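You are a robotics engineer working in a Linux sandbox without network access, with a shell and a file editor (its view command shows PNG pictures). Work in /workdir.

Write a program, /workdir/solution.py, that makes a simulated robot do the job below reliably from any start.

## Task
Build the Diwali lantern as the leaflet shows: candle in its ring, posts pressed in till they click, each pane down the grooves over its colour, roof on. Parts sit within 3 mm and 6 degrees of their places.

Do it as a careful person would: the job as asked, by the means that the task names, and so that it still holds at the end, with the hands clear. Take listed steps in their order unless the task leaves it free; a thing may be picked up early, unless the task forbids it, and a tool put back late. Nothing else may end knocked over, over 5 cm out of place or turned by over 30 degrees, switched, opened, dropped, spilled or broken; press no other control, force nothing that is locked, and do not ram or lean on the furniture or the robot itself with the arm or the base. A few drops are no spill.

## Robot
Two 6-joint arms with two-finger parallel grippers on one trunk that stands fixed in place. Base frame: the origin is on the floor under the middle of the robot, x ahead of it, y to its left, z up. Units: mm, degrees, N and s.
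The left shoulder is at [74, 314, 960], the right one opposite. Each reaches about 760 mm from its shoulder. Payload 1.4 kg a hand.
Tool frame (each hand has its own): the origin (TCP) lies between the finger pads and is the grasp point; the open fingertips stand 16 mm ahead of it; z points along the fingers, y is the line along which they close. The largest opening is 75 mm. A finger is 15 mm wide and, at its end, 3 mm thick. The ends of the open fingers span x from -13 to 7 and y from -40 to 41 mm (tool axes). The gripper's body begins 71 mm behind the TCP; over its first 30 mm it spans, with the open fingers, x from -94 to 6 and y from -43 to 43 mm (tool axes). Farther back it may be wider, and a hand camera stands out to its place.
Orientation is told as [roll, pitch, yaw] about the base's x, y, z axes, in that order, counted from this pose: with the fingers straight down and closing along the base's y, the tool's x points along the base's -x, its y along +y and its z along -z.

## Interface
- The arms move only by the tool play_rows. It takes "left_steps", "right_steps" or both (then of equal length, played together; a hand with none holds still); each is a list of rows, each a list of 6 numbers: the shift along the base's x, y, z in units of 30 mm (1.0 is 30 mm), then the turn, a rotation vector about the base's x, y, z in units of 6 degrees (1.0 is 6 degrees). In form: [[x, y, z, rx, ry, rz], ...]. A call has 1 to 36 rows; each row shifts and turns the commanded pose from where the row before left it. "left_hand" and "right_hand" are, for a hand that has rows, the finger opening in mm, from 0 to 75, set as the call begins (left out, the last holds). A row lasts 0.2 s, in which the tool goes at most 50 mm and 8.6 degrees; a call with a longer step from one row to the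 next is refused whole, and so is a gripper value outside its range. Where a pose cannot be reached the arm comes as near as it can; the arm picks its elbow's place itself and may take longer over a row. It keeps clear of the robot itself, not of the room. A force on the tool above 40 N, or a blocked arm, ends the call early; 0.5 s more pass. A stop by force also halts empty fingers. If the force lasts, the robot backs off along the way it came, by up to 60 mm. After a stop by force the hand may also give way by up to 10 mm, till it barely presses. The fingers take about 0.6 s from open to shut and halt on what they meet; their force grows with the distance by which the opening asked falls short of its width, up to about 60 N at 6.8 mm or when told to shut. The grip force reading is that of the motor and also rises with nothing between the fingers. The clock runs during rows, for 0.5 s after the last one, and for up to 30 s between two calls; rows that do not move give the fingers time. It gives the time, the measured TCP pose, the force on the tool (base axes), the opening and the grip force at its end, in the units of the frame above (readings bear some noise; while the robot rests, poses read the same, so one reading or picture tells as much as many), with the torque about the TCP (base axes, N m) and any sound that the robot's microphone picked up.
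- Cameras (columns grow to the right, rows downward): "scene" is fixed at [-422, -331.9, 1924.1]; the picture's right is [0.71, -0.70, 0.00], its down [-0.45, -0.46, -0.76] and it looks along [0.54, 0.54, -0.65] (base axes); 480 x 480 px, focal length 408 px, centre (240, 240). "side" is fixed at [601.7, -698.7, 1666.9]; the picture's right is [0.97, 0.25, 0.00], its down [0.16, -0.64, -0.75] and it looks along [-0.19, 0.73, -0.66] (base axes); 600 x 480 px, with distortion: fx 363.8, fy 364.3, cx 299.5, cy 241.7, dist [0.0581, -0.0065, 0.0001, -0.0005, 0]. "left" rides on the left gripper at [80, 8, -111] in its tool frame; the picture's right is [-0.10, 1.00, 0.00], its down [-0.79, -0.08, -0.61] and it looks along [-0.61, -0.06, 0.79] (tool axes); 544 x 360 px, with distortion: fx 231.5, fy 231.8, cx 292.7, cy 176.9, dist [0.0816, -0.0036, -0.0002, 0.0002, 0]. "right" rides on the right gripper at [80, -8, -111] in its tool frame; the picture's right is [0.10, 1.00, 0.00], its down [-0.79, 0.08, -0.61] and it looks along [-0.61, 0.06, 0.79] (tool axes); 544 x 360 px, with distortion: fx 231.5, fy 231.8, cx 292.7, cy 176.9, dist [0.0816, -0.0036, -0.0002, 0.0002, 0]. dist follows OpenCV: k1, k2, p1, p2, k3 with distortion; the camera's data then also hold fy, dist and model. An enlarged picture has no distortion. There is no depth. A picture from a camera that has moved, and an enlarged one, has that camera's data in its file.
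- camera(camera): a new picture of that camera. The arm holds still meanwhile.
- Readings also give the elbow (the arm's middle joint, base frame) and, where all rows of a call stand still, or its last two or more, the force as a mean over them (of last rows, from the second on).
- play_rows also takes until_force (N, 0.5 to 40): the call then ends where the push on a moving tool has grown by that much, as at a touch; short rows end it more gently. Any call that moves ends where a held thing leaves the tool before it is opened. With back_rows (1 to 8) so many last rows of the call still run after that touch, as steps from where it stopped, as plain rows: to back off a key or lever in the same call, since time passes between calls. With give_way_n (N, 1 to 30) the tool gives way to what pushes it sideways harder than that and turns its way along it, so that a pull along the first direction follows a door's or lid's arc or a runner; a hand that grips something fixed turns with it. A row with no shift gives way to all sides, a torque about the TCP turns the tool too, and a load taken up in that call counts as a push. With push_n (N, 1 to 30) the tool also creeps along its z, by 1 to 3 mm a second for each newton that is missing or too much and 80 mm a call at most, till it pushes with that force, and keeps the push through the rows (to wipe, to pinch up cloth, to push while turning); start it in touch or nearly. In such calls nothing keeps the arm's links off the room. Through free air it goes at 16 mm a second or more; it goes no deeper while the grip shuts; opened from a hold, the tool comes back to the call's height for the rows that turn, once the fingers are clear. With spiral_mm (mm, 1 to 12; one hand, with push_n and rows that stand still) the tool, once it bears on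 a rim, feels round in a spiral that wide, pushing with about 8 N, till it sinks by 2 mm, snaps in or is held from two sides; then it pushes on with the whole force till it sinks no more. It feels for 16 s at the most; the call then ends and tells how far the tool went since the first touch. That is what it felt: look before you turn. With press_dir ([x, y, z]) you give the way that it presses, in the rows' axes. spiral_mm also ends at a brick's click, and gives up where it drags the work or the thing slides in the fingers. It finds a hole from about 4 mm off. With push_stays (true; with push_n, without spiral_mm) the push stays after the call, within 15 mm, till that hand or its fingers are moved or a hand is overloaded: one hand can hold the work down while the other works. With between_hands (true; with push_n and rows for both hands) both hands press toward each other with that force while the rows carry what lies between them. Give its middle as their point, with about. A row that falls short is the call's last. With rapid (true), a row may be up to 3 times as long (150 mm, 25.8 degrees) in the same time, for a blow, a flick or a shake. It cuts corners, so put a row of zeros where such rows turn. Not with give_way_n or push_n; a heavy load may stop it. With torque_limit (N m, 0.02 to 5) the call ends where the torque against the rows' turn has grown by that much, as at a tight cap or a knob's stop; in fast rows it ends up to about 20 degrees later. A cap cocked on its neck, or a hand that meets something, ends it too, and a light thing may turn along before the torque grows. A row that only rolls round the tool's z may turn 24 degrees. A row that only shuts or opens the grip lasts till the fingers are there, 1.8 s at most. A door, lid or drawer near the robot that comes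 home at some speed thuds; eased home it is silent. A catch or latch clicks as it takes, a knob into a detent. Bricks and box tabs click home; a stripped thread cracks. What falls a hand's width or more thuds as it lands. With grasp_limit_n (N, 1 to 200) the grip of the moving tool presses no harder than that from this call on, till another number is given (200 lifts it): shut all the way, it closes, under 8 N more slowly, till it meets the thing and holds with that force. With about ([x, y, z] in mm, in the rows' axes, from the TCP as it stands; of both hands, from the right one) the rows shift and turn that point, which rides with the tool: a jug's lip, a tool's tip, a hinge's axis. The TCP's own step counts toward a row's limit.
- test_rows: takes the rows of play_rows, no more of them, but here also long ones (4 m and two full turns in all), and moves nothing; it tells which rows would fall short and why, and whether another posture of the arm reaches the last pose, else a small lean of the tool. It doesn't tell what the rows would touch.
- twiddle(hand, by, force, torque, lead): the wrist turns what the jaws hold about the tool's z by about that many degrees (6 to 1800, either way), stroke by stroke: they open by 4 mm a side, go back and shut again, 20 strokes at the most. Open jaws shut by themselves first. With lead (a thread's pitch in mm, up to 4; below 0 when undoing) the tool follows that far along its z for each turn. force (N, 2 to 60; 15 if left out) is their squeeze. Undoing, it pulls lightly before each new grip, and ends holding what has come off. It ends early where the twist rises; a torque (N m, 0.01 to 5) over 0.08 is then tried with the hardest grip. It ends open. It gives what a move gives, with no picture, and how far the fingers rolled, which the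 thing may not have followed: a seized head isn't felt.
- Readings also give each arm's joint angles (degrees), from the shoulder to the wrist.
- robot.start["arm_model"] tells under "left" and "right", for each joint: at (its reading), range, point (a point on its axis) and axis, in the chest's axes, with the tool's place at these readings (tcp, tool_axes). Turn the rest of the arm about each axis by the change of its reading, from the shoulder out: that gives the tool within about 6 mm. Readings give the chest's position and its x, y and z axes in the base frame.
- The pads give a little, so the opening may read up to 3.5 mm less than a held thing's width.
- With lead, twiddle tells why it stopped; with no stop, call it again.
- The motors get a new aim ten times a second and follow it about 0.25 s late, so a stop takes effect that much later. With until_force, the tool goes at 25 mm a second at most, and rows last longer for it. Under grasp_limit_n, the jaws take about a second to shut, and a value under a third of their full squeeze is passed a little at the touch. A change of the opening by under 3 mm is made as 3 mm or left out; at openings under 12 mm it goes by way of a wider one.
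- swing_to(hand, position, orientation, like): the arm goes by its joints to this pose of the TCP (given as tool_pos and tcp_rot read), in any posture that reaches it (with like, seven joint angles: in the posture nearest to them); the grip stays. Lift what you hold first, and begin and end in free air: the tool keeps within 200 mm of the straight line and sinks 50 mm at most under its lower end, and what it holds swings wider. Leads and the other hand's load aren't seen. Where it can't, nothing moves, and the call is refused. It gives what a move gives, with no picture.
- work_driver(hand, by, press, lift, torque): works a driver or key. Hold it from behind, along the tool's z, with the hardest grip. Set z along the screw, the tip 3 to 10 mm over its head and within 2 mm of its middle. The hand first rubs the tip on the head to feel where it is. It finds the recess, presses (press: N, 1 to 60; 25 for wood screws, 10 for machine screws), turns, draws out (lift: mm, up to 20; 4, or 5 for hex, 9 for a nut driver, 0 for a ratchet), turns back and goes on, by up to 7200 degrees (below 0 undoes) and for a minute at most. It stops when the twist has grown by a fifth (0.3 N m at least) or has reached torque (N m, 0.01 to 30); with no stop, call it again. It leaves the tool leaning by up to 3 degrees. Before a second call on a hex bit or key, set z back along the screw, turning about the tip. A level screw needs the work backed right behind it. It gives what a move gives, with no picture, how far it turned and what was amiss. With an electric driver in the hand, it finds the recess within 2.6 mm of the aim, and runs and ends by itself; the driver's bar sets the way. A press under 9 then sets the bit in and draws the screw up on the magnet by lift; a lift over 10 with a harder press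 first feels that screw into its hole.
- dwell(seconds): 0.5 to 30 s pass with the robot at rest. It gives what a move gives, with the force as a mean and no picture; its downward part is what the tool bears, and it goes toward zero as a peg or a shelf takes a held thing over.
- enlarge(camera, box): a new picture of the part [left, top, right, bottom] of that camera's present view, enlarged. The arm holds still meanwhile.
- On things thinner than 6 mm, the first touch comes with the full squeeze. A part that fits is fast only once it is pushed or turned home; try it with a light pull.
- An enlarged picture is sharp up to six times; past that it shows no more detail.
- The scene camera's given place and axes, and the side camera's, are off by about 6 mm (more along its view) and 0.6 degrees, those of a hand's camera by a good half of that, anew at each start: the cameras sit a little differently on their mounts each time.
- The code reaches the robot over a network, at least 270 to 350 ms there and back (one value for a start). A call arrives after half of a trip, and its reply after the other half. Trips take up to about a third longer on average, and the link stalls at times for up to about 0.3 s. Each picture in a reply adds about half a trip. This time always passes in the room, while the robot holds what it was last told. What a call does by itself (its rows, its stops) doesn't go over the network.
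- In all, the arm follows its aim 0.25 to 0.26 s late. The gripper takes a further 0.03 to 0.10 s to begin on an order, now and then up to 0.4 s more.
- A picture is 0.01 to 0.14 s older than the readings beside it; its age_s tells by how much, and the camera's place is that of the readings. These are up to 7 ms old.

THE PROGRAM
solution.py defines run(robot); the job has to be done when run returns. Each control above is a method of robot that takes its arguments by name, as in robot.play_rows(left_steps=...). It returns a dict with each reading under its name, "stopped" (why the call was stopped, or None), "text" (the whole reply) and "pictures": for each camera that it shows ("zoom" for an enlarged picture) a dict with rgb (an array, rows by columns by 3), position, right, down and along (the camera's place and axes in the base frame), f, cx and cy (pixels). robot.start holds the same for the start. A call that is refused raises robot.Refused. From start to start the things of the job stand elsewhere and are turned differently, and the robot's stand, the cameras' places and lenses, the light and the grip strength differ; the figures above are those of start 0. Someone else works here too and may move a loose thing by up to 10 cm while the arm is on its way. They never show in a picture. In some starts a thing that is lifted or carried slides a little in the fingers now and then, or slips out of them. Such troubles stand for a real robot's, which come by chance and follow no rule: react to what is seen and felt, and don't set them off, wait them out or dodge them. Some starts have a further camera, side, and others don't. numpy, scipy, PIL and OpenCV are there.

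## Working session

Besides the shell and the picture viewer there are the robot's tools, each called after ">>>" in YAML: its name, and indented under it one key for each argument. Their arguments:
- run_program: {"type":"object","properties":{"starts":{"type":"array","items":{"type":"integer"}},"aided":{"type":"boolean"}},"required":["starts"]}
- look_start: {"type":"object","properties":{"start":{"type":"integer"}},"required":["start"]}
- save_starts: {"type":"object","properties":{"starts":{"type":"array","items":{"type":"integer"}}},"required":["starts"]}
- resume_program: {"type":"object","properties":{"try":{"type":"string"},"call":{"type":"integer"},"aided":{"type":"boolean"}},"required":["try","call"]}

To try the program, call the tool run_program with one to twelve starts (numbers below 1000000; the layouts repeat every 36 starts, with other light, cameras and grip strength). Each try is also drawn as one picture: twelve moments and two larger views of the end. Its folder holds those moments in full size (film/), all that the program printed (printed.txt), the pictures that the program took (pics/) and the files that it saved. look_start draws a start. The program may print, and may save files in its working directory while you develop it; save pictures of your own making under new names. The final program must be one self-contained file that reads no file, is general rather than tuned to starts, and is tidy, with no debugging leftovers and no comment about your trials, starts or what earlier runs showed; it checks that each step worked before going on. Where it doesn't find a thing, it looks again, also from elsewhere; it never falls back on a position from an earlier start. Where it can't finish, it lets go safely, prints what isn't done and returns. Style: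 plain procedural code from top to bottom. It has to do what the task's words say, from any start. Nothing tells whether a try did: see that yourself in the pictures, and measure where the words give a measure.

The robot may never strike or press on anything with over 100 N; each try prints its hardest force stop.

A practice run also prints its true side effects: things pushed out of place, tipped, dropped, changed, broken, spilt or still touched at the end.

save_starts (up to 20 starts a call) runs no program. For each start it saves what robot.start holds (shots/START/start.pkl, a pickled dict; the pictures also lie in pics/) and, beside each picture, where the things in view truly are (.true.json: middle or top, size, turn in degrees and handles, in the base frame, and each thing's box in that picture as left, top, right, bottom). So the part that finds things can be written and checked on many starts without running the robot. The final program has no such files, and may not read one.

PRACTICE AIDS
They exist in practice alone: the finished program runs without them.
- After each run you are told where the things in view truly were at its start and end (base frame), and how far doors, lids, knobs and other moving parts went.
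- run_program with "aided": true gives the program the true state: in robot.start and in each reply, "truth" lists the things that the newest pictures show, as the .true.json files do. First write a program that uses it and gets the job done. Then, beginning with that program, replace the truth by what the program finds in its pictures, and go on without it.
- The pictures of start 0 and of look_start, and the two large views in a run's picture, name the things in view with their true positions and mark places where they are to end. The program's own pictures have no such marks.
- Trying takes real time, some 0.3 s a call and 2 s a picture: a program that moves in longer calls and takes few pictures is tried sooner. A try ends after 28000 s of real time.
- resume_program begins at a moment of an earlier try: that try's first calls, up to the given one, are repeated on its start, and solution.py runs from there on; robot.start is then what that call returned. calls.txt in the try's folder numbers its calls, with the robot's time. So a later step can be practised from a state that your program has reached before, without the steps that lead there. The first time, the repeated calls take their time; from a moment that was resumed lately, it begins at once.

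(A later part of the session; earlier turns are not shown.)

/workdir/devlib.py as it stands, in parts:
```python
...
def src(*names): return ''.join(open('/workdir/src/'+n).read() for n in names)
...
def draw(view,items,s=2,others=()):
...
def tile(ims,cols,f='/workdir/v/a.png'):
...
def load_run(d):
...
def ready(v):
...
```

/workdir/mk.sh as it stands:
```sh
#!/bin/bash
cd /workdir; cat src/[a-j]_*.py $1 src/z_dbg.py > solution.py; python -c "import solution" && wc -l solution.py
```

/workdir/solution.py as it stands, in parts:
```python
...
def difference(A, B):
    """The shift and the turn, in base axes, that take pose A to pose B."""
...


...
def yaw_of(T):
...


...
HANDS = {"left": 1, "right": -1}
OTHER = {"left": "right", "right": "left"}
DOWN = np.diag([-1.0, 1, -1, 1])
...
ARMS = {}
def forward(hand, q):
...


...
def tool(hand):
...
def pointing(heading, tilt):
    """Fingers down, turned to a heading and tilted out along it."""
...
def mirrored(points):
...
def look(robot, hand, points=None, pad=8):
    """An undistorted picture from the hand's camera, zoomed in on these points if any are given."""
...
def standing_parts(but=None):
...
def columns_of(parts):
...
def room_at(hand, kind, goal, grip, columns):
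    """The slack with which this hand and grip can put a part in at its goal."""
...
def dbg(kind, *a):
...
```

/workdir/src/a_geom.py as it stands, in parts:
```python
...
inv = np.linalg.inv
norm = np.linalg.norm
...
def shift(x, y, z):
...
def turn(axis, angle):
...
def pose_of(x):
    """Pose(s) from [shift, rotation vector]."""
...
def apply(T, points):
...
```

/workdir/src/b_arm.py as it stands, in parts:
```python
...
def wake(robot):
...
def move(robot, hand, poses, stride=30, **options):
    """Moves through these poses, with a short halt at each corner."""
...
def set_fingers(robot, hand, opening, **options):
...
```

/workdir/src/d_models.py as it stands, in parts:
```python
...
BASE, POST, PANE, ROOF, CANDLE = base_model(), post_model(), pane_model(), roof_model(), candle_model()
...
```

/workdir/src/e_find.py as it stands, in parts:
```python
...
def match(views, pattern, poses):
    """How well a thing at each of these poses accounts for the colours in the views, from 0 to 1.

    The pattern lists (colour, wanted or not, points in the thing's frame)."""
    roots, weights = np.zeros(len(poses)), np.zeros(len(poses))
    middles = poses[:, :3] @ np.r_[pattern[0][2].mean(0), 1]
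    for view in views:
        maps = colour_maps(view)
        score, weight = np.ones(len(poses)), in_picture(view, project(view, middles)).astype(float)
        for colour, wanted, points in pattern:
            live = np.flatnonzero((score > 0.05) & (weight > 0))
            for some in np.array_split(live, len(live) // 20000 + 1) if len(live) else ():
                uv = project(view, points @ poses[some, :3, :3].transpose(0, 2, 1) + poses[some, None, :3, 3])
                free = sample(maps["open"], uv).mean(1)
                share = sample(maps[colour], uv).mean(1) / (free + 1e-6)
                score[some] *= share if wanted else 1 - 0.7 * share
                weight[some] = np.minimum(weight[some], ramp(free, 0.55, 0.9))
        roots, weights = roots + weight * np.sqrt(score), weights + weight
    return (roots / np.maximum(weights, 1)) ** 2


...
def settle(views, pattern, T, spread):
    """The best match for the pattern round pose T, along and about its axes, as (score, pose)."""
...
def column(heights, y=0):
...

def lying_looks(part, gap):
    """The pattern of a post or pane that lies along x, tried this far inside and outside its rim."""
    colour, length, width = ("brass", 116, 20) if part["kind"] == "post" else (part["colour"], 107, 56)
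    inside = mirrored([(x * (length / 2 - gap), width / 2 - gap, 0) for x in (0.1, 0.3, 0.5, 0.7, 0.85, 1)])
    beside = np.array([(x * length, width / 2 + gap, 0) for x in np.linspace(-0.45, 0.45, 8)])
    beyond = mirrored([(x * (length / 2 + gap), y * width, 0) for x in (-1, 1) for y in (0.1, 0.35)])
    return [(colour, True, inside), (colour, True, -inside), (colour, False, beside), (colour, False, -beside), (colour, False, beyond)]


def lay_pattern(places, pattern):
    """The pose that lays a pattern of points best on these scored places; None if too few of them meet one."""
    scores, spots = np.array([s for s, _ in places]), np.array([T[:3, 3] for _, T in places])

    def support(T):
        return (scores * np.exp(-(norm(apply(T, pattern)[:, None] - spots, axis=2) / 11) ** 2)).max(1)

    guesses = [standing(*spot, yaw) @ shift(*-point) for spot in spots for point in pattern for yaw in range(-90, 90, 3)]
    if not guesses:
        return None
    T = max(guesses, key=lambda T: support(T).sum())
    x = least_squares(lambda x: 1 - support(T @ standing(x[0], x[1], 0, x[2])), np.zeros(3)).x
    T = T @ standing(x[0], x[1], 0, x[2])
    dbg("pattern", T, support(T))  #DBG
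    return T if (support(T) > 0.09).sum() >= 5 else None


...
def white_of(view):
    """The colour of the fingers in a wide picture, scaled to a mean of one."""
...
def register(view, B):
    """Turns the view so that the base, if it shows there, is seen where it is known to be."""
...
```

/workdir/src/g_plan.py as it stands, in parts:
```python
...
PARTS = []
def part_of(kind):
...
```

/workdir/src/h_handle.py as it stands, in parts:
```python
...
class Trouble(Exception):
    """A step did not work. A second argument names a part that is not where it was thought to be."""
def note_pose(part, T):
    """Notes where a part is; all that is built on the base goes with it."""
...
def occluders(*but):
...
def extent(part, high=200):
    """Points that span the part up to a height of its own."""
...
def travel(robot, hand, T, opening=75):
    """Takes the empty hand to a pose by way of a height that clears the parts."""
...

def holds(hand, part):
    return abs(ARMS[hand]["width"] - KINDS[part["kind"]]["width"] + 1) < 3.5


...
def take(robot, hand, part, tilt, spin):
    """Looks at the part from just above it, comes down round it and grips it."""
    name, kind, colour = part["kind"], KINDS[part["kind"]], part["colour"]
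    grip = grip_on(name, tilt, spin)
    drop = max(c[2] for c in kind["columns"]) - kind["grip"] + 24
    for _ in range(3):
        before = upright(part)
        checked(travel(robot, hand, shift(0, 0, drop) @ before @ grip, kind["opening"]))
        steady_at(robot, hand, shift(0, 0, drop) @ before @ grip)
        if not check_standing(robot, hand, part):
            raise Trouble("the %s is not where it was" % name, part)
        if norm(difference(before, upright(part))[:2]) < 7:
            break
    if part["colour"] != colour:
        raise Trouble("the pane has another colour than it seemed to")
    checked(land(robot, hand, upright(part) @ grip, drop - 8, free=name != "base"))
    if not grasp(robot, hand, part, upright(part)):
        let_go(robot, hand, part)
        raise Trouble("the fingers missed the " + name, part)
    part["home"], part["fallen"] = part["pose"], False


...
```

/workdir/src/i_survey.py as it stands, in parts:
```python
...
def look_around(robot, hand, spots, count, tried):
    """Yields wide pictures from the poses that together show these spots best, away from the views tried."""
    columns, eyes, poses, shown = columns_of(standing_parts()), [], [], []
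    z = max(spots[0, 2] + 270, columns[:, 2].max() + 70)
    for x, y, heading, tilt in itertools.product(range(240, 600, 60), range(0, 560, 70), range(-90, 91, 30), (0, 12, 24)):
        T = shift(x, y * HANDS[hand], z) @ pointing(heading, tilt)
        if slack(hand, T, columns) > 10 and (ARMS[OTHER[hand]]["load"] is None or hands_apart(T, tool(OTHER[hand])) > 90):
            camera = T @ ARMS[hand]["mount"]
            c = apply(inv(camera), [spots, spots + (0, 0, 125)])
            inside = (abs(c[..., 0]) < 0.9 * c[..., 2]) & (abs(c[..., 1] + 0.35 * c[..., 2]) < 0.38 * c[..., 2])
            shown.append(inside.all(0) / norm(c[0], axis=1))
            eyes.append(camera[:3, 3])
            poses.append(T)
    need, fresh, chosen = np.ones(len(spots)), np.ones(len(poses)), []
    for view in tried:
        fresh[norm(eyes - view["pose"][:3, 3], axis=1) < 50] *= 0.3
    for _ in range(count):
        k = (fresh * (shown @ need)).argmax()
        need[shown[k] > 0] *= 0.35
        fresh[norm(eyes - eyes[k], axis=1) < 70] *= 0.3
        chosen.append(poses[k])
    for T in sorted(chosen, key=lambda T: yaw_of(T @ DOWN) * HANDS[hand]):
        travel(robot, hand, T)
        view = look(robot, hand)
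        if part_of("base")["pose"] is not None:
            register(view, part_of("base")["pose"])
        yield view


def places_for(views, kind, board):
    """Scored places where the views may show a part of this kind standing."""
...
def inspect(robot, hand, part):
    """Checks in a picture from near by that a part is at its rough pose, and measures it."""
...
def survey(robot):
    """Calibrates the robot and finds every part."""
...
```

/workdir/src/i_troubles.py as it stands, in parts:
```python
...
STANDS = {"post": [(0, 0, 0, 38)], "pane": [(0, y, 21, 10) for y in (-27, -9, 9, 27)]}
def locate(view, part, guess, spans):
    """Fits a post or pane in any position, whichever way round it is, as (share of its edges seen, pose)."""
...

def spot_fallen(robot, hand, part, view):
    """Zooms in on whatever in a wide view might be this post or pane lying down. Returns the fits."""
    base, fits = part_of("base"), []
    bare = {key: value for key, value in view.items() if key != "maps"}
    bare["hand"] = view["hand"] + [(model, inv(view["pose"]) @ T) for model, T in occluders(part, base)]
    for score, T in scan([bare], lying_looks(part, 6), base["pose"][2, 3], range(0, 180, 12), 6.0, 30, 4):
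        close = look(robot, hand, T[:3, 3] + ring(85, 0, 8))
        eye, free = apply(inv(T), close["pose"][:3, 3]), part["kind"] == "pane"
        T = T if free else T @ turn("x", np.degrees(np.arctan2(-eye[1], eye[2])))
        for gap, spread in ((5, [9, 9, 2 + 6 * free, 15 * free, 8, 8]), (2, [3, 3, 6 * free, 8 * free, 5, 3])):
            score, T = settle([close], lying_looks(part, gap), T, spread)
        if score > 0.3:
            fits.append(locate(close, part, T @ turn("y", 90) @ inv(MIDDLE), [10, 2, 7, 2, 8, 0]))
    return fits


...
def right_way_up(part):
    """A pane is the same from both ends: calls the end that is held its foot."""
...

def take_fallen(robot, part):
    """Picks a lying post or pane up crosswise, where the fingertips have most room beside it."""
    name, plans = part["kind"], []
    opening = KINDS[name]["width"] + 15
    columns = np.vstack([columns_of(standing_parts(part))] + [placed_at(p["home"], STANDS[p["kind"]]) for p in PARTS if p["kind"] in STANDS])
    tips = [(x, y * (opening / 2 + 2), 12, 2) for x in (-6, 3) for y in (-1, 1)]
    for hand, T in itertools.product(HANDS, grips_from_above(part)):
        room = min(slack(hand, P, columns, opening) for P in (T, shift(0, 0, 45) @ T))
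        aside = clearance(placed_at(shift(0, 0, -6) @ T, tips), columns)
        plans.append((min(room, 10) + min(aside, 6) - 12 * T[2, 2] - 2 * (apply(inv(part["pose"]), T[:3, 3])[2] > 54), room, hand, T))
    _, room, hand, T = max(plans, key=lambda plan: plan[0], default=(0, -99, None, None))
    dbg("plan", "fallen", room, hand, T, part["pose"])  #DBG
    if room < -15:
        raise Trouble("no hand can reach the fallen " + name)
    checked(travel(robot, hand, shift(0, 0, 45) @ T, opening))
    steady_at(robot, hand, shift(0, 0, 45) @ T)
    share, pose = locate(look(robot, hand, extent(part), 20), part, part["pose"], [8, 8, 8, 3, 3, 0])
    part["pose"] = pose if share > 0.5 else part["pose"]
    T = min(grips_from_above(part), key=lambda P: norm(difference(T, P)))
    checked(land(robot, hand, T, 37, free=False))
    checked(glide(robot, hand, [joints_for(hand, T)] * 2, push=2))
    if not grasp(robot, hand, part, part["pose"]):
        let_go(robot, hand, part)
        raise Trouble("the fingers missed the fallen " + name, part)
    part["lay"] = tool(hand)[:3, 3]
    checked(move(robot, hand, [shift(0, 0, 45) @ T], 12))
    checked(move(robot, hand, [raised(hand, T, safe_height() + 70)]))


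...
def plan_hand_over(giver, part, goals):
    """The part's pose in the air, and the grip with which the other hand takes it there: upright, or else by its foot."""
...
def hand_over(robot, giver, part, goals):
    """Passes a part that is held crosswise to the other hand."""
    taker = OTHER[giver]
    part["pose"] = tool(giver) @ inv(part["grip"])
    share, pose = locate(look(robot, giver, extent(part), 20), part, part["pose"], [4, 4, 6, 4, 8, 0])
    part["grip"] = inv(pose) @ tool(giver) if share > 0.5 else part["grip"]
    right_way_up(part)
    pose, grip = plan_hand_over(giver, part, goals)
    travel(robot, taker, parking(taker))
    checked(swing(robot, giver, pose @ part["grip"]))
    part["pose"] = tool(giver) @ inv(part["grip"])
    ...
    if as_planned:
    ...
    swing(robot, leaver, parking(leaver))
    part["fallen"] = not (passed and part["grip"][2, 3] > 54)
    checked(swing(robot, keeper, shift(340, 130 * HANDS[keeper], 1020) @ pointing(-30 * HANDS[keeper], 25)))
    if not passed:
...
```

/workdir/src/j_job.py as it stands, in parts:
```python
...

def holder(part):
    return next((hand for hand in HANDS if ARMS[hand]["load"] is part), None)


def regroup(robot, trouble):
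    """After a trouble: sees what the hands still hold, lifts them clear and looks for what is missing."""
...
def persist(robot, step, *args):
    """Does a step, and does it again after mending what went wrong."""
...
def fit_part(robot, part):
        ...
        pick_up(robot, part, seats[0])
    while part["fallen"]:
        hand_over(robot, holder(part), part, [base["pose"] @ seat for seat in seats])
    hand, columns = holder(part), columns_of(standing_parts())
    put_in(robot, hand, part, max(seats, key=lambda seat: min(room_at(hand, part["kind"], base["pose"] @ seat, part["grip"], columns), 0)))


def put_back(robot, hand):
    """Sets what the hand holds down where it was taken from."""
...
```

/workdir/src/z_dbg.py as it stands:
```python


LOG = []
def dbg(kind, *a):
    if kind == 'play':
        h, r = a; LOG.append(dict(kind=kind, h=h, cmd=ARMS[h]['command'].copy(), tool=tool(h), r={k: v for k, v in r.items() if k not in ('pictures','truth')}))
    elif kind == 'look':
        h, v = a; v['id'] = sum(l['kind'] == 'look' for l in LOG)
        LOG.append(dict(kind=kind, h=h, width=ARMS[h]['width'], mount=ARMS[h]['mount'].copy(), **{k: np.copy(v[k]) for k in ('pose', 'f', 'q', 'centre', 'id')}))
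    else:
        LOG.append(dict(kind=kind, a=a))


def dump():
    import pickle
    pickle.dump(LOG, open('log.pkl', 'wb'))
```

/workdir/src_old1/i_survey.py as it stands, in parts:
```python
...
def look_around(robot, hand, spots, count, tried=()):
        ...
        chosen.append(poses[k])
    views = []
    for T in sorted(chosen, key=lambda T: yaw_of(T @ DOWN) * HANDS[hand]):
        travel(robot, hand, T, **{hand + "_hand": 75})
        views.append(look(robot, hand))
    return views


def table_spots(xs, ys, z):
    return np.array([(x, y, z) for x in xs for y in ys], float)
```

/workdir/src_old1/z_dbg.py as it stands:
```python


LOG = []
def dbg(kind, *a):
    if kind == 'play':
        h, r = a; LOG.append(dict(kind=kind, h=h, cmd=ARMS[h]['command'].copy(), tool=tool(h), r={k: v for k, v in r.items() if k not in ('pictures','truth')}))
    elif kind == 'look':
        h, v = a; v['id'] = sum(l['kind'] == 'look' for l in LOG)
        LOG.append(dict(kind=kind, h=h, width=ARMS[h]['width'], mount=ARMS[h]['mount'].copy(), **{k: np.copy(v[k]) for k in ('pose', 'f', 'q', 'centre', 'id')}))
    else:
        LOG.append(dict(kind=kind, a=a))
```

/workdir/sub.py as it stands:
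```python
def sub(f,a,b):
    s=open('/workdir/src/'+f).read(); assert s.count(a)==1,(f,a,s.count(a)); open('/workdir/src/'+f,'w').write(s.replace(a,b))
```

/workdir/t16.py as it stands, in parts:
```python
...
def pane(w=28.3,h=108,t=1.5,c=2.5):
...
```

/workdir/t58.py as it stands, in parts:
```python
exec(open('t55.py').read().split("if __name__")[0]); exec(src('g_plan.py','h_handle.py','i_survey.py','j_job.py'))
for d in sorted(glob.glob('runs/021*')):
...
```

View /workdir/v/a.png

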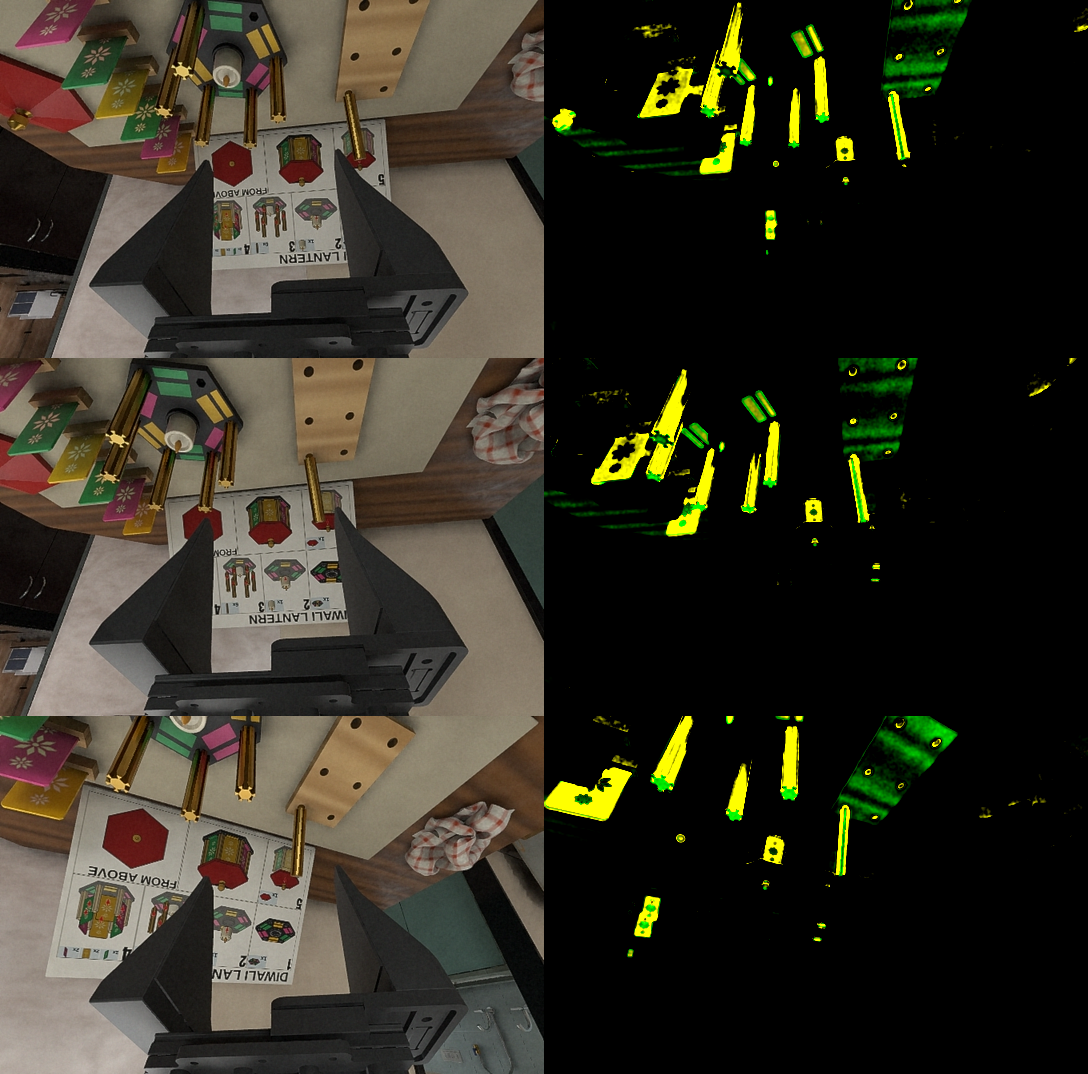

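```bash
cd /workdir && python show.py 035_start3 locate,retry,plan,standing,seated 100 352 | cut -c1-170 | grep -v "play" | head -60; grep -n "def match" -A18 src/e_find.py | head -5
```

```text
122 seated candle 49 P(340.1 68.3 769.6 y-86.9 l0.1) P(336.0 67.8 765.3 y-11.6 l0.5) 0.72 1 [-0.3  0.4  1.  -0.1 -0.  -0.1]
122 plan post 9.62 left 20 60
124 standing post 50 P(283.8 311.9 769.0 y31.3 l0.0) P(286.3 316.8 769.2 y31.8 l0.6) 0.74
131 retry let fall
144 locate post 55 P(439.9 83.5 763.5 y62.5 l84.1) P(368.6 165.3 770.3 y85.3 l102.4) [0.2 0.2 0.2 0.3 0.3 0.3]
147 locate post 58 P(331.9 -608.4 755.2 y64.8 l72.1) P(331.1 -608.1 754.3 y33.1 l73.8) [0.1 0.1 0.1 0.1 0.1 0.1]
150 locate post 60 P(322.9 208.6 772.4 y-161.8 l93.6) P(427.5 224.7 761.0 y141.1 l79.2) [0.3 0.3 0.3 0.3 0.3 0.3]
151 locate post 61 P(324.4 208.1 772.9 y-161.7 l94.0) P(326.3 206.5 780.6 y123.1 l103.8) [0.3 0.2 0.3 0.2 0.3 0.3]
152 locate post 62 P(320.1 207.2 773.0 y-160.7 l93.1) P(424.7 224.4 757.7 y-113.5 l77.1) [0.3 0.2 0.3 0.3 0.3 0.3]
154 standing post 63 P(329.0 206.0 768.6 y30.0 l0.0) P(333.1 207.1 767.1 y32.0 l0.5) 0.93
154 plan post 11.83 left 15 240
156 standing post 64 P(333.1 207.1 767.1 y32.0 l0.5) P(332.1 205.0 765.7 y32.3 l0.7) 0.90
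184 seated post 75 P(393.2 22.4 769.4 y108.4 l0.4) P(339.1 68.8 766.4 y-11.8 l0.3) 0.62 1 [ 0.2 -0.2  0.2 -0.3 -0.3  0.1]
184 plan post 12.23 left 10 240
187 standing post 76 P(285.2 251.9 769.0 y31.3 l0.0) P(289.6 253.8 769.2 y31.6 l0.7) 0.87
209 seated post 83 P(407.9 91.7 768.0 y107.6 l0.2) P(339.7 70.0 767.6 y-11.8 l0.2) 0.70 1 [ 0.2 -0.2 -0.5  0.2  0.1 -0.5]
209 plan post 14.11 left 15 60
211 standing post 84 P(353.8 313.5 769.0 y31.3 l0.0) P(356.3 319.2 768.8 y31.6 l0.6) 0.83
239 seated post 95 P(325.2 -2.6 770.5 y-131.8 l0.6) P(338.8 66.9 764.2 y-11.8 l0.5) 0.73 1 [ 0.3  0.1  0.8 -0.4  0.5 -0.1]
239 plan post 14.80 left 20 300
241 standing post 96 P(355.2 253.6 769.0 y31.3 l0.0) P(361.8 256.4 769.2 y31.4 l0.8) 0.78
267 seated post 105 P(354.9 139.9 769.0 y107.7 l0.6) P(339.7 70.4 767.7 y-11.8 l0.1) 0.58 1 [ 0.1 -0.   0.5 -0.4 -0.5 -0.6]
267 plan post 12.15 left 5 0
269 standing post 106 P(423.8 315.2 769.0 y31.3 l0.0) P(428.3 320.9 768.8 y31.7 l0.7) 0.86
276 retry let fall
286 locate post 109 P(436.6 314.3 766.7 y4.4 l87.1) P(418.8 316.2 785.9 y-26.2 l99.5) [0.5 0.5 0.7 0.5 0.5 0.5]
287 locate post 110 P(542.5 179.1 776.1 y-126.8 l95.7) P(648.5 176.3 754.2 y-158.9 l73.8) [0.2 0.2 0.2 0.3 0.2 0.3]
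288 locate post 111 P(436.3 313.6 768.5 y3.7 l87.8) P(418.8 316.1 786.3 y-26.2 l99.6) [0.5 0.6 0.7 0.5 0.5 0.5]
292 locate post 114 P(433.7 313.4 760.5 y15.8 l80.4) P(425.7 319.8 774.7 y1.3 l87.8) [0.5 0.4 0.5 0.5 0.5 0.4]
293 locate post 115 P(432.2 313.8 760.8 y12.9 l81.6) P(419.7 318.2 783.0 y-24.8 l99.2) [0.7 0.4 0.5 0.5 0.5 0.4]
295 locate post 117 P(434.7 313.4 760.1 y15.3 l81.0) P(424.4 319.7 775.9 y-4.5 l90.2) [0.5 0.4 0.4 0.5 0.5 0.4]
298 locate post 119 P(428.4 316.0 771.4 y-2.1 l89.3) P(418.7 316.6 784.6 y-25.4 l99.3) [0.7 0.5 0.4 0.6 0.4 0.4]
299 locate post 120 P(538.3 177.4 778.0 y179.1 l99.9) P(641.6 201.0 748.6 y-133.8 l70.1) [0.3 0.2 0.2 0.2 0.2 0.3]
300 locate post 121 P(428.3 317.7 771.1 y-6.2 l91.2) P(418.8 317.1 784.0 y-25.2 l99.3) [0.7 0.5 0.5 0.6 0.5 0.4]
301 locate post 122 P(431.3 319.9 766.9 y0.3 l88.3) P(418.2 316.7 784.6 y-25.5 l99.4) [0.7 0.4 0.4 0.5 0.4 0.4]
303 standing post 123 P(458.0 -34.0 768.5 y30.0 l0.0) P(463.9 -40.3 769.5 y30.1 l0.4) 0.11
306 standing post 124 P(311.0 -52.0 768.5 y30.0 l0.0) P(320.8 -47.1 768.7 y29.2 l0.5) 0.14
306 plan fallen 18.21 left P(433.3 396.2 777.9 y-100.3 l174.5) P(418.8 316.2 785.9 y-26.2 l99.5)
308 locate post 125 P(418.8 316.2 785.9 y-26.2 l99.5) P(417.3 318.2 781.7 y-24.9 l99.0) [0.8 0.6 0.6 0.7 0.7 0.6]
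314 locate post 126 P(417.5 318.5 1010.3 y-24.5 l98.9) P(418.0 318.9 1010.0 y-22.6 l99.2) [0.8 0.5 0.5 0.6 0.5 0.5]
314 plan pass 39 21.34 P(352.4 0.5 1095.6 y-81.1 l118.3) P(5.3 -0.0 17.0 y180.0 l70.0) P(-2.6 -1.6 79.9 y36.1 l74.6)
318 locate post 127 P(351.9 1.6 1093.4 y-80.8 l118.8) P(351.4 -1.1 1089.7 y-79.6 l118.3) [0.6 0.4 0.4 0.5 0.4 0.4]
326 locate post 128 P(321.7 -139.9 1011.5 y-153.1 l85.8) P(321.1 -140.6 1012.0 y-159.4 l85.7) [0.7 0.4 0.3 0.6 0.3 0.3]
326 plan pass 163 28.11 P(395.6 -53.7 1066.6 y176.8 l86.4) P(4.4 -0.0 80.4 y-0.0 l155.0) P(5.1 -0.2 18.2 y-178.0 l70.0)
330 locate post 129 P(394.5 -55.1 1059.5 y176.7 l87.4) P(395.3 -52.9 1057.9 y177.5 l87.3) [0.7 0.5 0.5 0.5 0.4 0.4]
36:def match(views, pattern, poses):
37-    """How well a thing at each of these poses accounts for the colours in the views, from 0 to 1.
38-
39-    The pattern lists (colour, wanted or not, points in the thing's frame)."""
40-    roots, weights = np.zeros(len(poses)), np.zeros(len(poses))
```

```bash
cd /workdir && cat > t84.py <<'E'
exec(open('devlib.py').read()); exec(src('a_geom.py','b_arm.py','c_vision.py','d_models.py','e_find.py','g_plan.py','z_dbg.py'))
import time
np.set_printoptions(precision=0,suppress=True,linewidth=220)
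MIDDLE = shift(0, 0, 54)
exec(open('new1.py').read())
def state_at(L,vid):
    parts=[];B=None
    for l in L:
        k=l['kind']
        if k=='look' and l['id']==vid: break
        if k=='survey': parts=[dict(kind=a,pose=T,colour=c,seat=None) for a,T,c in l['a'][0]]
        if k=='standing' and l['a'][4]>.45:
            n=l['a'][0]; cur=min([p for p in parts if p['kind']==n],key=lambda p:norm(p['pose'][:3,3]-l['a'][2][:3,3]) if p['seat'] is None else 1e9); cur['pose']=l['a'][3]
        if k=='seated': cur['pose']=l['a'][2]; cur['seat']=1
        if k=='frame' : parts[0]['pose']=l['a'][2]
    return parts,cur
L,V,_=load_run('runs/035_start3'); w=white_of(ready(V[1])); ims=[]
for ids,t in (((52,54,59),(333,207,821)),((108,113,118),(425,370,775)),((140,145,150),(455,258,820)),((158,163,168,173),(455,258,820)),((181,186,191,196,201),(455,258,820))):
    parts,part=state_at(L,ids[0]); PARTS[:]=parts; last=part['pose']; part['pose']=None; vs=[]
    for i in ids:
        v=ready(V[i]); v['white']=w; v['pose']=v['pose'].copy(); register(v,parts[0]['pose']); vs.append(without_known(v))
    t0=time.time(); R=fallen_places(vs,part,parts[0]['pose'][2,3]-14); print(ids,'%.1fs'%(time.time()-t0))
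    for s,T in R: print('   %.2f'%s,apply(T,(0,0,54)),apply(T,(0,0,54))-t,T[:3,2]*100)
    for v in vs[:3]: ims.append(draw(v,[(POST,R[0][1])],1))
tile(ims,3)
E
cat > new1.py <<'E'
def without_known(view):
    """The view with the parts whose places are known blanked out."""
    blanks = [(model, inv(view["pose"]) @ T) for model, T in occluders(part_of("base"))]
    return dict({key: value for key, value in view.items() if key != "maps"}, hand=view["hand"] + blanks)


def fallen_places(views, part, board):
    """Scored poses, at any angle, in which the views together may show this post or pane."""
    pattern, rng, found = lying_looks(part, 6), np.random.default_rng(0), []
    grid = np.mgrid[170:720:7, -640:640:7, board - 10:board + 130:7].reshape(3, -1).T
    grid = grid[match(views, [(pattern[0][0], True, np.zeros((1, 3)))], pose_of(np.c_[grid, 0 * grid]), 2) > 0.6]
    print(len(grid))
    if not len(grid):
        return []
    poses = pose_of(np.c_[rng.choice(grid, 150000), Rotation.random(150000, random_state=0).as_rotvec(degrees=True)])
    scores = match(views, pattern, poses, 2)
    while len(found) < 5 and scores.max() > 0.05:
        T = poses[scores.argmax()]
        print('    seed %.2f'%scores.max())
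        scores[norm(poses[:, :3, 3] - T[:3, 3], axis=1) < 25] = 0
        for gap, spread in ((6, [9, 6, 9, 25, 12, 8]), (3, [4, 3, 5, 12, 6, 4])):
            score, T = settle(views, lying_looks(part, gap), T, spread)
        found.append((score, T @ turn("y", 90) @ inv(MIDDLE)))
    return sorted(found, key=lambda place: -place[0])
E
python - <<'E'
from sub import sub
sub('e_find.py','def match(views, pattern, poses):','def match(views, pattern, poses, least=1):')
sub('e_find.py','np.maximum(weights, 1)','np.maximum(weights, least)')
E
python t84.py
```

```text
Traceback (most recent call last):
  File "/workdir/t84.py", line 21, in <module>
    v=ready(V[i]); v['white']=w; v['pose']=v['pose'].copy(); register(v,parts[0]['pose']); vs.append(without_known(v))
                                                                                                     ~~~~~~~~~~~~~^^^
  File "<string>", line 3, in without_known
NameError: name 'occluders' is not defined
```

```bash
cd /workdir && sed -i "s/'g_plan.py','z_dbg.py'/'g_plan.py','h_handle.py','z_dbg.py'/" t84.py && python t84.py
```

```text
381
    seed 0.30
    seed 0.23
    seed 0.23
    seed 0.22
    seed 0.18
(52, 54, 59) 1.7s
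   0.72 [335. 205. 813.] [ 2. -2. -8.] [12.  6. 99.]
   0.69 [339. 205. 806.] [  6.  -2. -15.] [12.  5. 99.]
   0.37 [327. 203. 839.] [-6. -4. 18.] [-93. -27.  27.]
   0.26 [335. 113. 743.] [  2. -94. -78.] [-70.  -3.  71.]
   0.16 [314. 126. 770.] [-19. -81. -51.] [-4. 75. 66.]
1065
    seed 0.62
    seed 0.53
    seed 0.52
    seed 0.46
    seed 0.44
(108, 113, 118) 2.0s
   0.64 [428. 258. 823.] [   3. -112.   48.] [  -5.   -2. -100.]
   0.60 [428. 258. 822.] [   3. -112.   47.] [  -6.   -2. -100.]
   0.50 [423. 362. 778.] [-2. -8.  3.] [-12. -99.   8.]
   0.47 [428. 364. 772.] [ 3. -6. -3.] [  -7. -100.    1.]
   0.35 [436. 354. 758.] [ 11. -16. -17.] [ 37.  84. -39.]
1258
    seed 0.71
    seed 0.51
    seed 0.40
    seed 0.38
    seed 0.38
(140, 145, 150) 2.1s
   0.82 [451. 261. 818.] [-4.  3. -2.] [49. 11. 86.]
   0.82 [451. 261. 818.] [-4.  3. -2.] [-50. -11. -86.]
   0.82 [450. 261. 818.] [-5.  3. -2.] [-49. -10. -87.]
   0.82 [451. 261. 818.] [-4.  3. -2.] [-49. -11. -87.]
   0.31 [463. 264. 831.] [ 8.  6. 11.] [-93. -27. -24.]
404
    seed 0.48
    seed 0.40
    seed 0.28
    seed 0.27
    seed 0.25
(158, 163, 168, 173) 2.7s
   0.69 [452. 261. 817.] [-3.  3. -3.] [44.  6. 90.]
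   0.69 [452. 261. 817.] [-3.  3. -3.] [-44.  -6. -90.]
   0.68 [452. 261. 817.] [-3.  3. -3.] [-44.  -6. -90.]
   0.22 [549. 171. 775.] [ 94. -87. -45.] [-72.  22.  66.]
   0.22 [566. 169. 798.] [111. -89. -22.] [ 77. -21. -60.]
2734
    seed 0.52
    seed 0.48
    seed 0.36
    seed 0.35
    seed 0.34
(181, 186, 191, 196, 201) 3.1s
   0.51 [450. 260. 819.] [-5.  2. -1.] [-40.  -3. -92.]
   0.50 [451. 261. 819.] [-4.  3. -1.] [39.  4. 92.]
   0.50 [451. 260. 819.] [-4.  2. -1.] [40.  4. 92.]
   0.36 [277. 284. 763.] [-178.   26.  -57.] [ -2.  99. -10.]
   0.31 [549. 168. 789.] [ 94. -90. -31.] [ -6. -51.  86.]
```

```bash
cd /workdir && cat t77.py; python t77.py 2>&1 | tail -40 | cut -c1-200
```

```text
import pickle,glob,numpy as np,sys
exec(open('/workdir/src/a_geom.py').read())
for d in sorted(sum([glob.glob('runs/%s*'%r) for r in sys.argv[1:]],[])):
    try: L=pickle.load(open(d+'/log.pkl','rb'))
    except Exception as e: print(d,'no log'); continue
    n=0; out=[]; best={}
    for l in L:
        n+= l['kind'] in ('play','look')
        if l['kind']=='held':
            k,i,P,T,s=l['a']
            if i not in best or s>best[i][4]: best[i]=(n,k,P,T,s)
        if l['kind']=='play' and l['r']['stopped'] and 'left the tool' in l['r']['stopped']: out.append((n,'OUT',l['h'],l['tool'][:3,3].round().tolist()))
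    for i,(n,k,P,T,s) in best.items():
        x=difference(P,T)
        if abs(x[2])>5.5 or norm(x[3:])>6: out.append((n,k,'dz %.0f rot %.0f s %.2f'%(x[2],norm(x[3:]),s)))
    print(d,sorted(out,key=lambda o:o[0]))
```

```bash
cd /workdir && python t77.py 024 025 026 027 028 029 031 035 2>&1 | tail -40 | cut -c1-220
```

```text
runs/024_start2 no log
runs/025_start2 []
runs/026_start1 []
runs/026_start10 []
runs/026_start12 [(237, 'OUT', 'left', [522.0, 222.0, 978.0])]
runs/026_start2 []
runs/026_start5 []
runs/026_start9 []
runs/027_start1 no log
runs/028_start14 []
runs/028_start16 [(264, 'pane', 'dz -6 rot 1 s 0.87')]
runs/028_start17 [(332, 'pane', 'dz -7 rot 0 s 0.87')]
runs/028_start18 [(312, 'pane', 'dz -6 rot 1 s 0.86'), (343, 'pane', 'dz -8 rot 3 s 0.90'), (349, 'pane', 'dz -7 rot 1 s 0.90'), (389, 'pane', 'dz -8 rot 0 s 0.98')]
runs/028_start20 []
runs/028_start21 []
runs/028_start22 []
runs/028_start23 []
runs/028_start24 [(147, 'OUT', 'left', [427.0, 124.0, 1000.0])]
runs/028_start28 [(65, 'OUT', 'left', [416.0, 32.0, 825.0])]
runs/028_start30 []
runs/028_start32 [(207, 'post', 'dz -23 rot 0 s 0.75'), (313, 'pane', 'dz -7 rot 0 s 0.88')]
runs/029_start0 no log
runs/031_start39 [(319, 'pane', 'dz -16 rot 1 s 0.94')]
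runs/031_start40 [(65, 'OUT', 'right', [484.0, 16.0, 853.0])]
runs/031_start42 []
runs/031_start43 [(175, 'post', 'dz -18 rot 1 s 0.60')]
runs/031_start44 []
runs/031_start46 []
runs/031_start47 [(320, 'pane', 'dz -6 rot 0 s 0.82')]
runs/031_start49 []
runs/035_start3 []
```

```bash
cd /workdir && python - <<'E'
from sub import sub
s=open('src/e_find.py').read()
a=s.index('def lying_looks'); b=s.index('def lay_pattern')
s=s[:a]+'''def fallen_looks(part, gap):
    """The pattern of a post or pane about its middle, tried this far inside and outside its rim."""
    colour, length, width = ("brass", 116, 20) if part["kind"] == "post" else (part["colour"], 107, 56)
    inside = mirrored([(0, width / 2 - gap, z * (length / 2 - gap)) for z in (0.1, 0.3, 0.5, 0.7, 0.85, 1)])
    beside = column(np.linspace(-0.45, 0.45, 8) * length, width / 2 + gap)
    beyond = mirrored([(0, y * width, z * (length / 2 + gap)) for y in (0.1, 0.35) for z in (-1, 1)])
    return [(colour, True, inside), (colour, True, -inside), (colour, False, beside), (colour, False, -beside), (colour, False, beyond)]


'''+s[b:]
open('src/e_find.py','w').write(s)
s=open('src/i_troubles.py').read()
a=s.index('def spot_fallen'); b=s.index('def take_fallen')
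s=s[:a]+'''def without_known(view):
    """The view with the parts whose places are known blanked out."""
    blanks = [(model, inv(view["pose"]) @ T) for model, T in occluders(part_of("base"))]
    return dict({key: value for key, value in view.items() if key != "maps"}, hand=view["hand"] + blanks)


def fallen_places(views, part, board):
    """Scored poses, at any angle, in which two or more of the views may show this post or pane."""
    pattern, found = fallen_looks(part, 6), []
    spots = np.mgrid[170:720:7, -640:640:7, board - 10:board + 130:7].reshape(3, -1).T
    spots = spots[match(views, [(pattern[0][0], True, column([0]))], pose_of(np.c_[spots, 0 * spots]), 2) > 0.6]
    if not len(spots):
        return []
    spins = Rotation.random(150000, random_state=0).as_rotvec(degrees=True)
    poses = pose_of(np.c_[np.random.default_rng(0).choice(spots, len(spins)), spins])
    scores = match(views, pattern, poses, 2)
    for _ in range(8):
        T = poses[scores.argmax()]
        scores[norm(poses[:, :3, 3] - T[:3, 3], axis=1) < 25] = 0
        for gap, spread in ((6, [9, 6, 9, 8, 12, 25]), (3, [5, 3, 4, 4, 6, 12])):
            T = settle(views, fallen_looks(part, gap), T, spread)[1]
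        found.append((match(views, fallen_looks(part, 3), T[None], 2)[0], T @ inv(MIDDLE)))
    return found


def likeliest(places, part):
    """The best few of these scored poses that keep apart from each other and from the known parts of this kind."""
    chosen, taken = [], [p["pose"] for p in standing_parts() if p["kind"] == part["kind"]]
    for score, T in sorted(places, key=lambda place: -place[0]):
        dbg("place", part["kind"], score, T @ MIDDLE)  #DBG
        if score > 0.15 and all(norm(difference(P @ MIDDLE, T @ MIDDLE)[:3]) > 22 for P in taken + chosen):
            chosen.append(T)
    return chosen[:3]


def inspect_fallen(robot, hand, part, views):
    """Checks a fallen post or pane from the place of the wide view that shows it best, and measures it."""
    T, flat = part["pose"] @ MIDDLE, part["kind"] == "pane"
    best = max(views, key=lambda view: match([view], fallen_looks(part, 4), T[None])[0])
    travel(robot, hand, forward(hand, best["q"] + ARMS[hand]["offset"]))
    view = look(robot, hand, extent(part), 22)
    eye = apply(inv(T), view["pose"][:3, 3])
    T = T if flat else T @ turn("z", np.degrees(np.arctan2(eye[1], eye[0])))
    for gap, spread in ((5, [3, 7, 7, 5, 4, 8 * flat]), (2, [3 * flat, 3, 3, 2, 3, 5 * flat])):
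        T = settle([view], fallen_looks(part, gap), T, spread)[1]
    share, part["pose"] = locate(view, part, T @ inv(MIDDLE), [10, 2, 7, 2, 8, 0])
    return share > 0.54


def find_again(robot, part):
    """Looks for a part, standing or fallen, round the place where it was last known, then farther afield."""
    name, last, tried = part["kind"], part["pose"], []
    board = part_of("base")["pose"][2, 3] - 14
    free = sorted((hand for hand in HANDS if ARMS[hand]["load"] is None), key=lambda hand: -HANDS[hand] * last[1, 3])
    for hand, reach, count in ((free[0], 110, 4), (free[0], 160, 5), (free[-1], 240, 6), (free[0], 320, 7)):
        part["pose"] = None
        spots = [(last[0, 3] + x, last[1, 3] + y, board) for x, y in itertools.product(np.linspace(-reach, reach, 9), repeat=2)]
        views = look_around(robot, hand, np.array(spots), count, tried)
        tried += views
        views = views if name == "base" else [without_known(view) for view in views]
        dbg("state", [dict(p) for p in PARTS], dict(part), [(v["id"], v["pose"], v["white"]) for v in views])  #DBG
        options = [(False, T) for T in likeliest(places_for(views, name, board), part)]
        options += [(True, T) for T in likeliest(fallen_places(views, part, board), part)] if name in STANDS else []
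        for part["fallen"], T in options:
            note_pose(part, T @ turn("z", 60 * round((yaw_of(last) - yaw_of(T)) / 60) * (name == "base")))
            if inspect_fallen(robot, hand, part, views) if part["fallen"] else inspect(robot, hand, part):
                return
    note_pose(part, last)
    raise Trouble("the %s was not found again" % name)


def cross_grip(kind, height, tilt, spin):
    """The tool's pose, in the frame of a post or pane, that holds it with the fingertips at this height."""
    return shift(0, 0, height) @ pointing(spin, tilt) @ shift(1, 0, -6 if kind == "post" else -12)


def grips_from_above(part):
    """Tool poses that take a fallen post or pane near either end."""
    T = part["pose"]
    spin = np.degrees(np.arctan2(T[2, 1], T[2, 0])) if part["kind"] == "post" else 0
    grips = [cross_grip(part["kind"], height, tilt, spin + side)
             for height, tilt, side in itertools.product((12, 24, 36, 72, 84, 96), range(-180, 180, 15), (0, 180))]
    return [T @ grip for grip in grips if (T @ grip)[2, 2] < -0.72 and apply(inv(grip), column((-10, 112)))[:, 2].min() > -52]


def check_loose(robot, hand, part):
    """Measures how a part that had fallen sits in the fingers. Either end of a pane may count as its top."""
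    part["pose"] = tool(hand) @ inv(part["grip"])
    share, pose = locate(look(robot, hand, extent(part), 20), part, part["pose"], [4, 4, 6, 4, 8, 0])
    grip = inv(pose) @ tool(hand) if share > 0.5 else part["grip"]
    flip = part["kind"] == "pane" and (grip[2, 2] > 0 if abs(grip[2, 2]) > 0.65 else grip[2, 3] > 54)
    part["grip"] = shift(0, 0, 107) @ turn("x", 180) @ grip if flip else grip


'''+s[b:]
open('src/i_troubles.py','w').write(s)
sub('i_troubles.py','''    """Picks a lying post or pane up crosswise, where the fingertips have most room beside it."""''','''    """Picks a fallen post or pane up where the fingertips have most room beside it."""''')
sub('i_troubles.py','''    """Passes a part that is held crosswise to the other hand."""
    taker = OTHER[giver]
    part["pose"] = tool(giver) @ inv(part["grip"])
    share, pose = locate(look(robot, giver, extent(part), 20), part, part["pose"], [4, 4, 6, 4, 8, 0])
    part["grip"] = inv(pose) @ tool(giver) if share > 0.5 else part["grip"]
    right_way_up(part)
    pose, grip = plan_hand_over(giver, part, goals)
''','''    """Passes a part that cannot be put in as it is held to the other hand."""
    taker = OTHER[giver]
    pose, grip = plan_hand_over(giver, part, goals)
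''')
sub('i_troubles.py','''    part["fallen"] = not (passed and part["grip"][2, 3] > 54)
''','')
s=open('src/i_troubles.py').read()
s=s.rstrip('\n')+'''


def set_upright(robot, part, goals):
    """Passes a part that had fallen from hand to hand till one holds it so that it can be put in."""
    for _ in range(4):
        hand, columns = holder(part), columns_of(standing_parts())
        check_loose(robot, hand, part)
        if part["grip"][2, 2] < -0.65 and max(room_at(hand, part["kind"], goal, part["grip"], columns) for goal in goals) > -5:
            part["fallen"] = False
            return
        hand_over(robot, hand, part, goals)
    raise Trouble("the %s could not be set upright" % part["kind"])


'''
open('src/i_troubles.py','w').write(s)
sub('j_job.py','''    while part["fallen"]:
        hand_over(robot, holder(part), part, [base["pose"] @ seat for seat in seats])
''','''    if part["fallen"]:
        set_upright(robot, part, [base["pose"] @ seat for seat in seats])
''')
sub('j_job.py','''def holder(part):
    return next((hand for hand in HANDS if ARMS[hand]["load"] is part), None)


''','')
sub('h_handle.py','''def holds(hand, part):''','''def holder(part):
    return next((hand for hand in HANDS if ARMS[hand]["load"] is part), None)


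def holds(hand, part):''')
sub('h_handle.py','''    part["home"], part["fallen"] = part["pose"], False''','''    part["home"] = part["pose"]''')
sub('i_survey.py','''    """Yields wide pictures from''','''    """Wide pictures from''')
sub('i_survey.py','''    for T in sorted(chosen, key=lambda T: yaw_of(T @ DOWN) * HANDS[hand]):
        travel(robot, hand, T)
        view = look(robot, hand)
        if part_of("base")["pose"] is not None:
            register(view, part_of("base")["pose"])
        yield view
''','''    views = []
    for T in sorted(chosen, key=lambda T: yaw_of(T @ DOWN) * HANDS[hand]):
        travel(robot, hand, T)
        views.append(look(robot, hand))
        if part_of("base")["pose"] is not None:
            register(views[-1], part_of("base")["pose"])
    return views
''')
E
./mk.sh px3.py; grep -n "lying_looks\|right_way_up\|spot_fallen" solution.py
```

```text
1779 solution.py
```

```bash
cd /workdir && python - <<'E'
from sub import sub
sub('i_troubles.py','if score > 0.15 and','if score > 0.1 and')
sub('i_troubles.py','''        for part["fallen"], T in options:
            note_pose(part, T @ turn("z", 60 * round((yaw_of(last) - yaw_of(T)) / 60) * (name == "base")))
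            if inspect_fallen(robot, hand, part, views) if part["fallen"] else inspect(robot, hand, part):
                return
''','''        for fallen, T in options:
            note_pose(part, T @ turn("z", 60 * round((yaw_of(last) - yaw_of(T)) / 60) * (name == "base")))
            if inspect_fallen(robot, hand, part, views) if fallen else inspect(robot, hand, part):
                part["fallen"] = fallen
                return
''')
E
cat > px3.py <<'E'
_pick_up = pick_up
RNG = []
def pick_up(robot, part, seat):
    _pick_up(robot, part, seat)
    hand, rng = holder(part), RNG[0]
    if part["kind"] in CHANCE and not part.get("dropped") and rng.random() < CHANCE[part["kind"]]:
        part["dropped"] = True
        T = tool(hand); s = rng.uniform(0, 0.8) * (rng.random() < .7); d = (part_of('base')['pose'] @ seat)[:2, 3] - T[:2, 3]
        move(robot, hand, [shift(*(d * s), -5) @ T])
        set_fingers(robot, hand, 75); print(part['kind'], 'let fall at', tool(hand)[:3, 3].round())
        raise Trouble('let fall')

CHANCE = {}
def run(robot):
    wake(robot)
    RNG.append(np.random.default_rng(int(abs(robot.start['left_tool_pos'][0]) * 10)))
    CHANCE.update(MODE)
    try:
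        survey(robot)
        persist(robot, centre_base)
        for kind in ("candle", "post", "pane", "roof"):
            for part in sorted((p for p in PARTS if p["kind"] == kind), key=lambda p: p["pose"][0, 3] - 0.3 * p["pose"][1, 3]):
                try:
                    persist(robot, fit_part, part)
                    if part.get('dropped'): print('RECOVERED', kind)
                except Trouble as t:
                    print('FAILED', kind, t.args[0]); dbg('failed')
                    for hand in HANDS:
                        if ARMS[hand]['load'] is not None: put_back(robot, hand)
                    if kind == 'post': STOP.append(1)
                    part['pose'] = None
            if STOP or kind == list(MODE)[-1]: break
    finally:
        dump()
STOP = []
MODE = {'post': 0.15, 'pane': 0.7}
E
./mk.sh px3.py
```

```text
1782 solution.py
```

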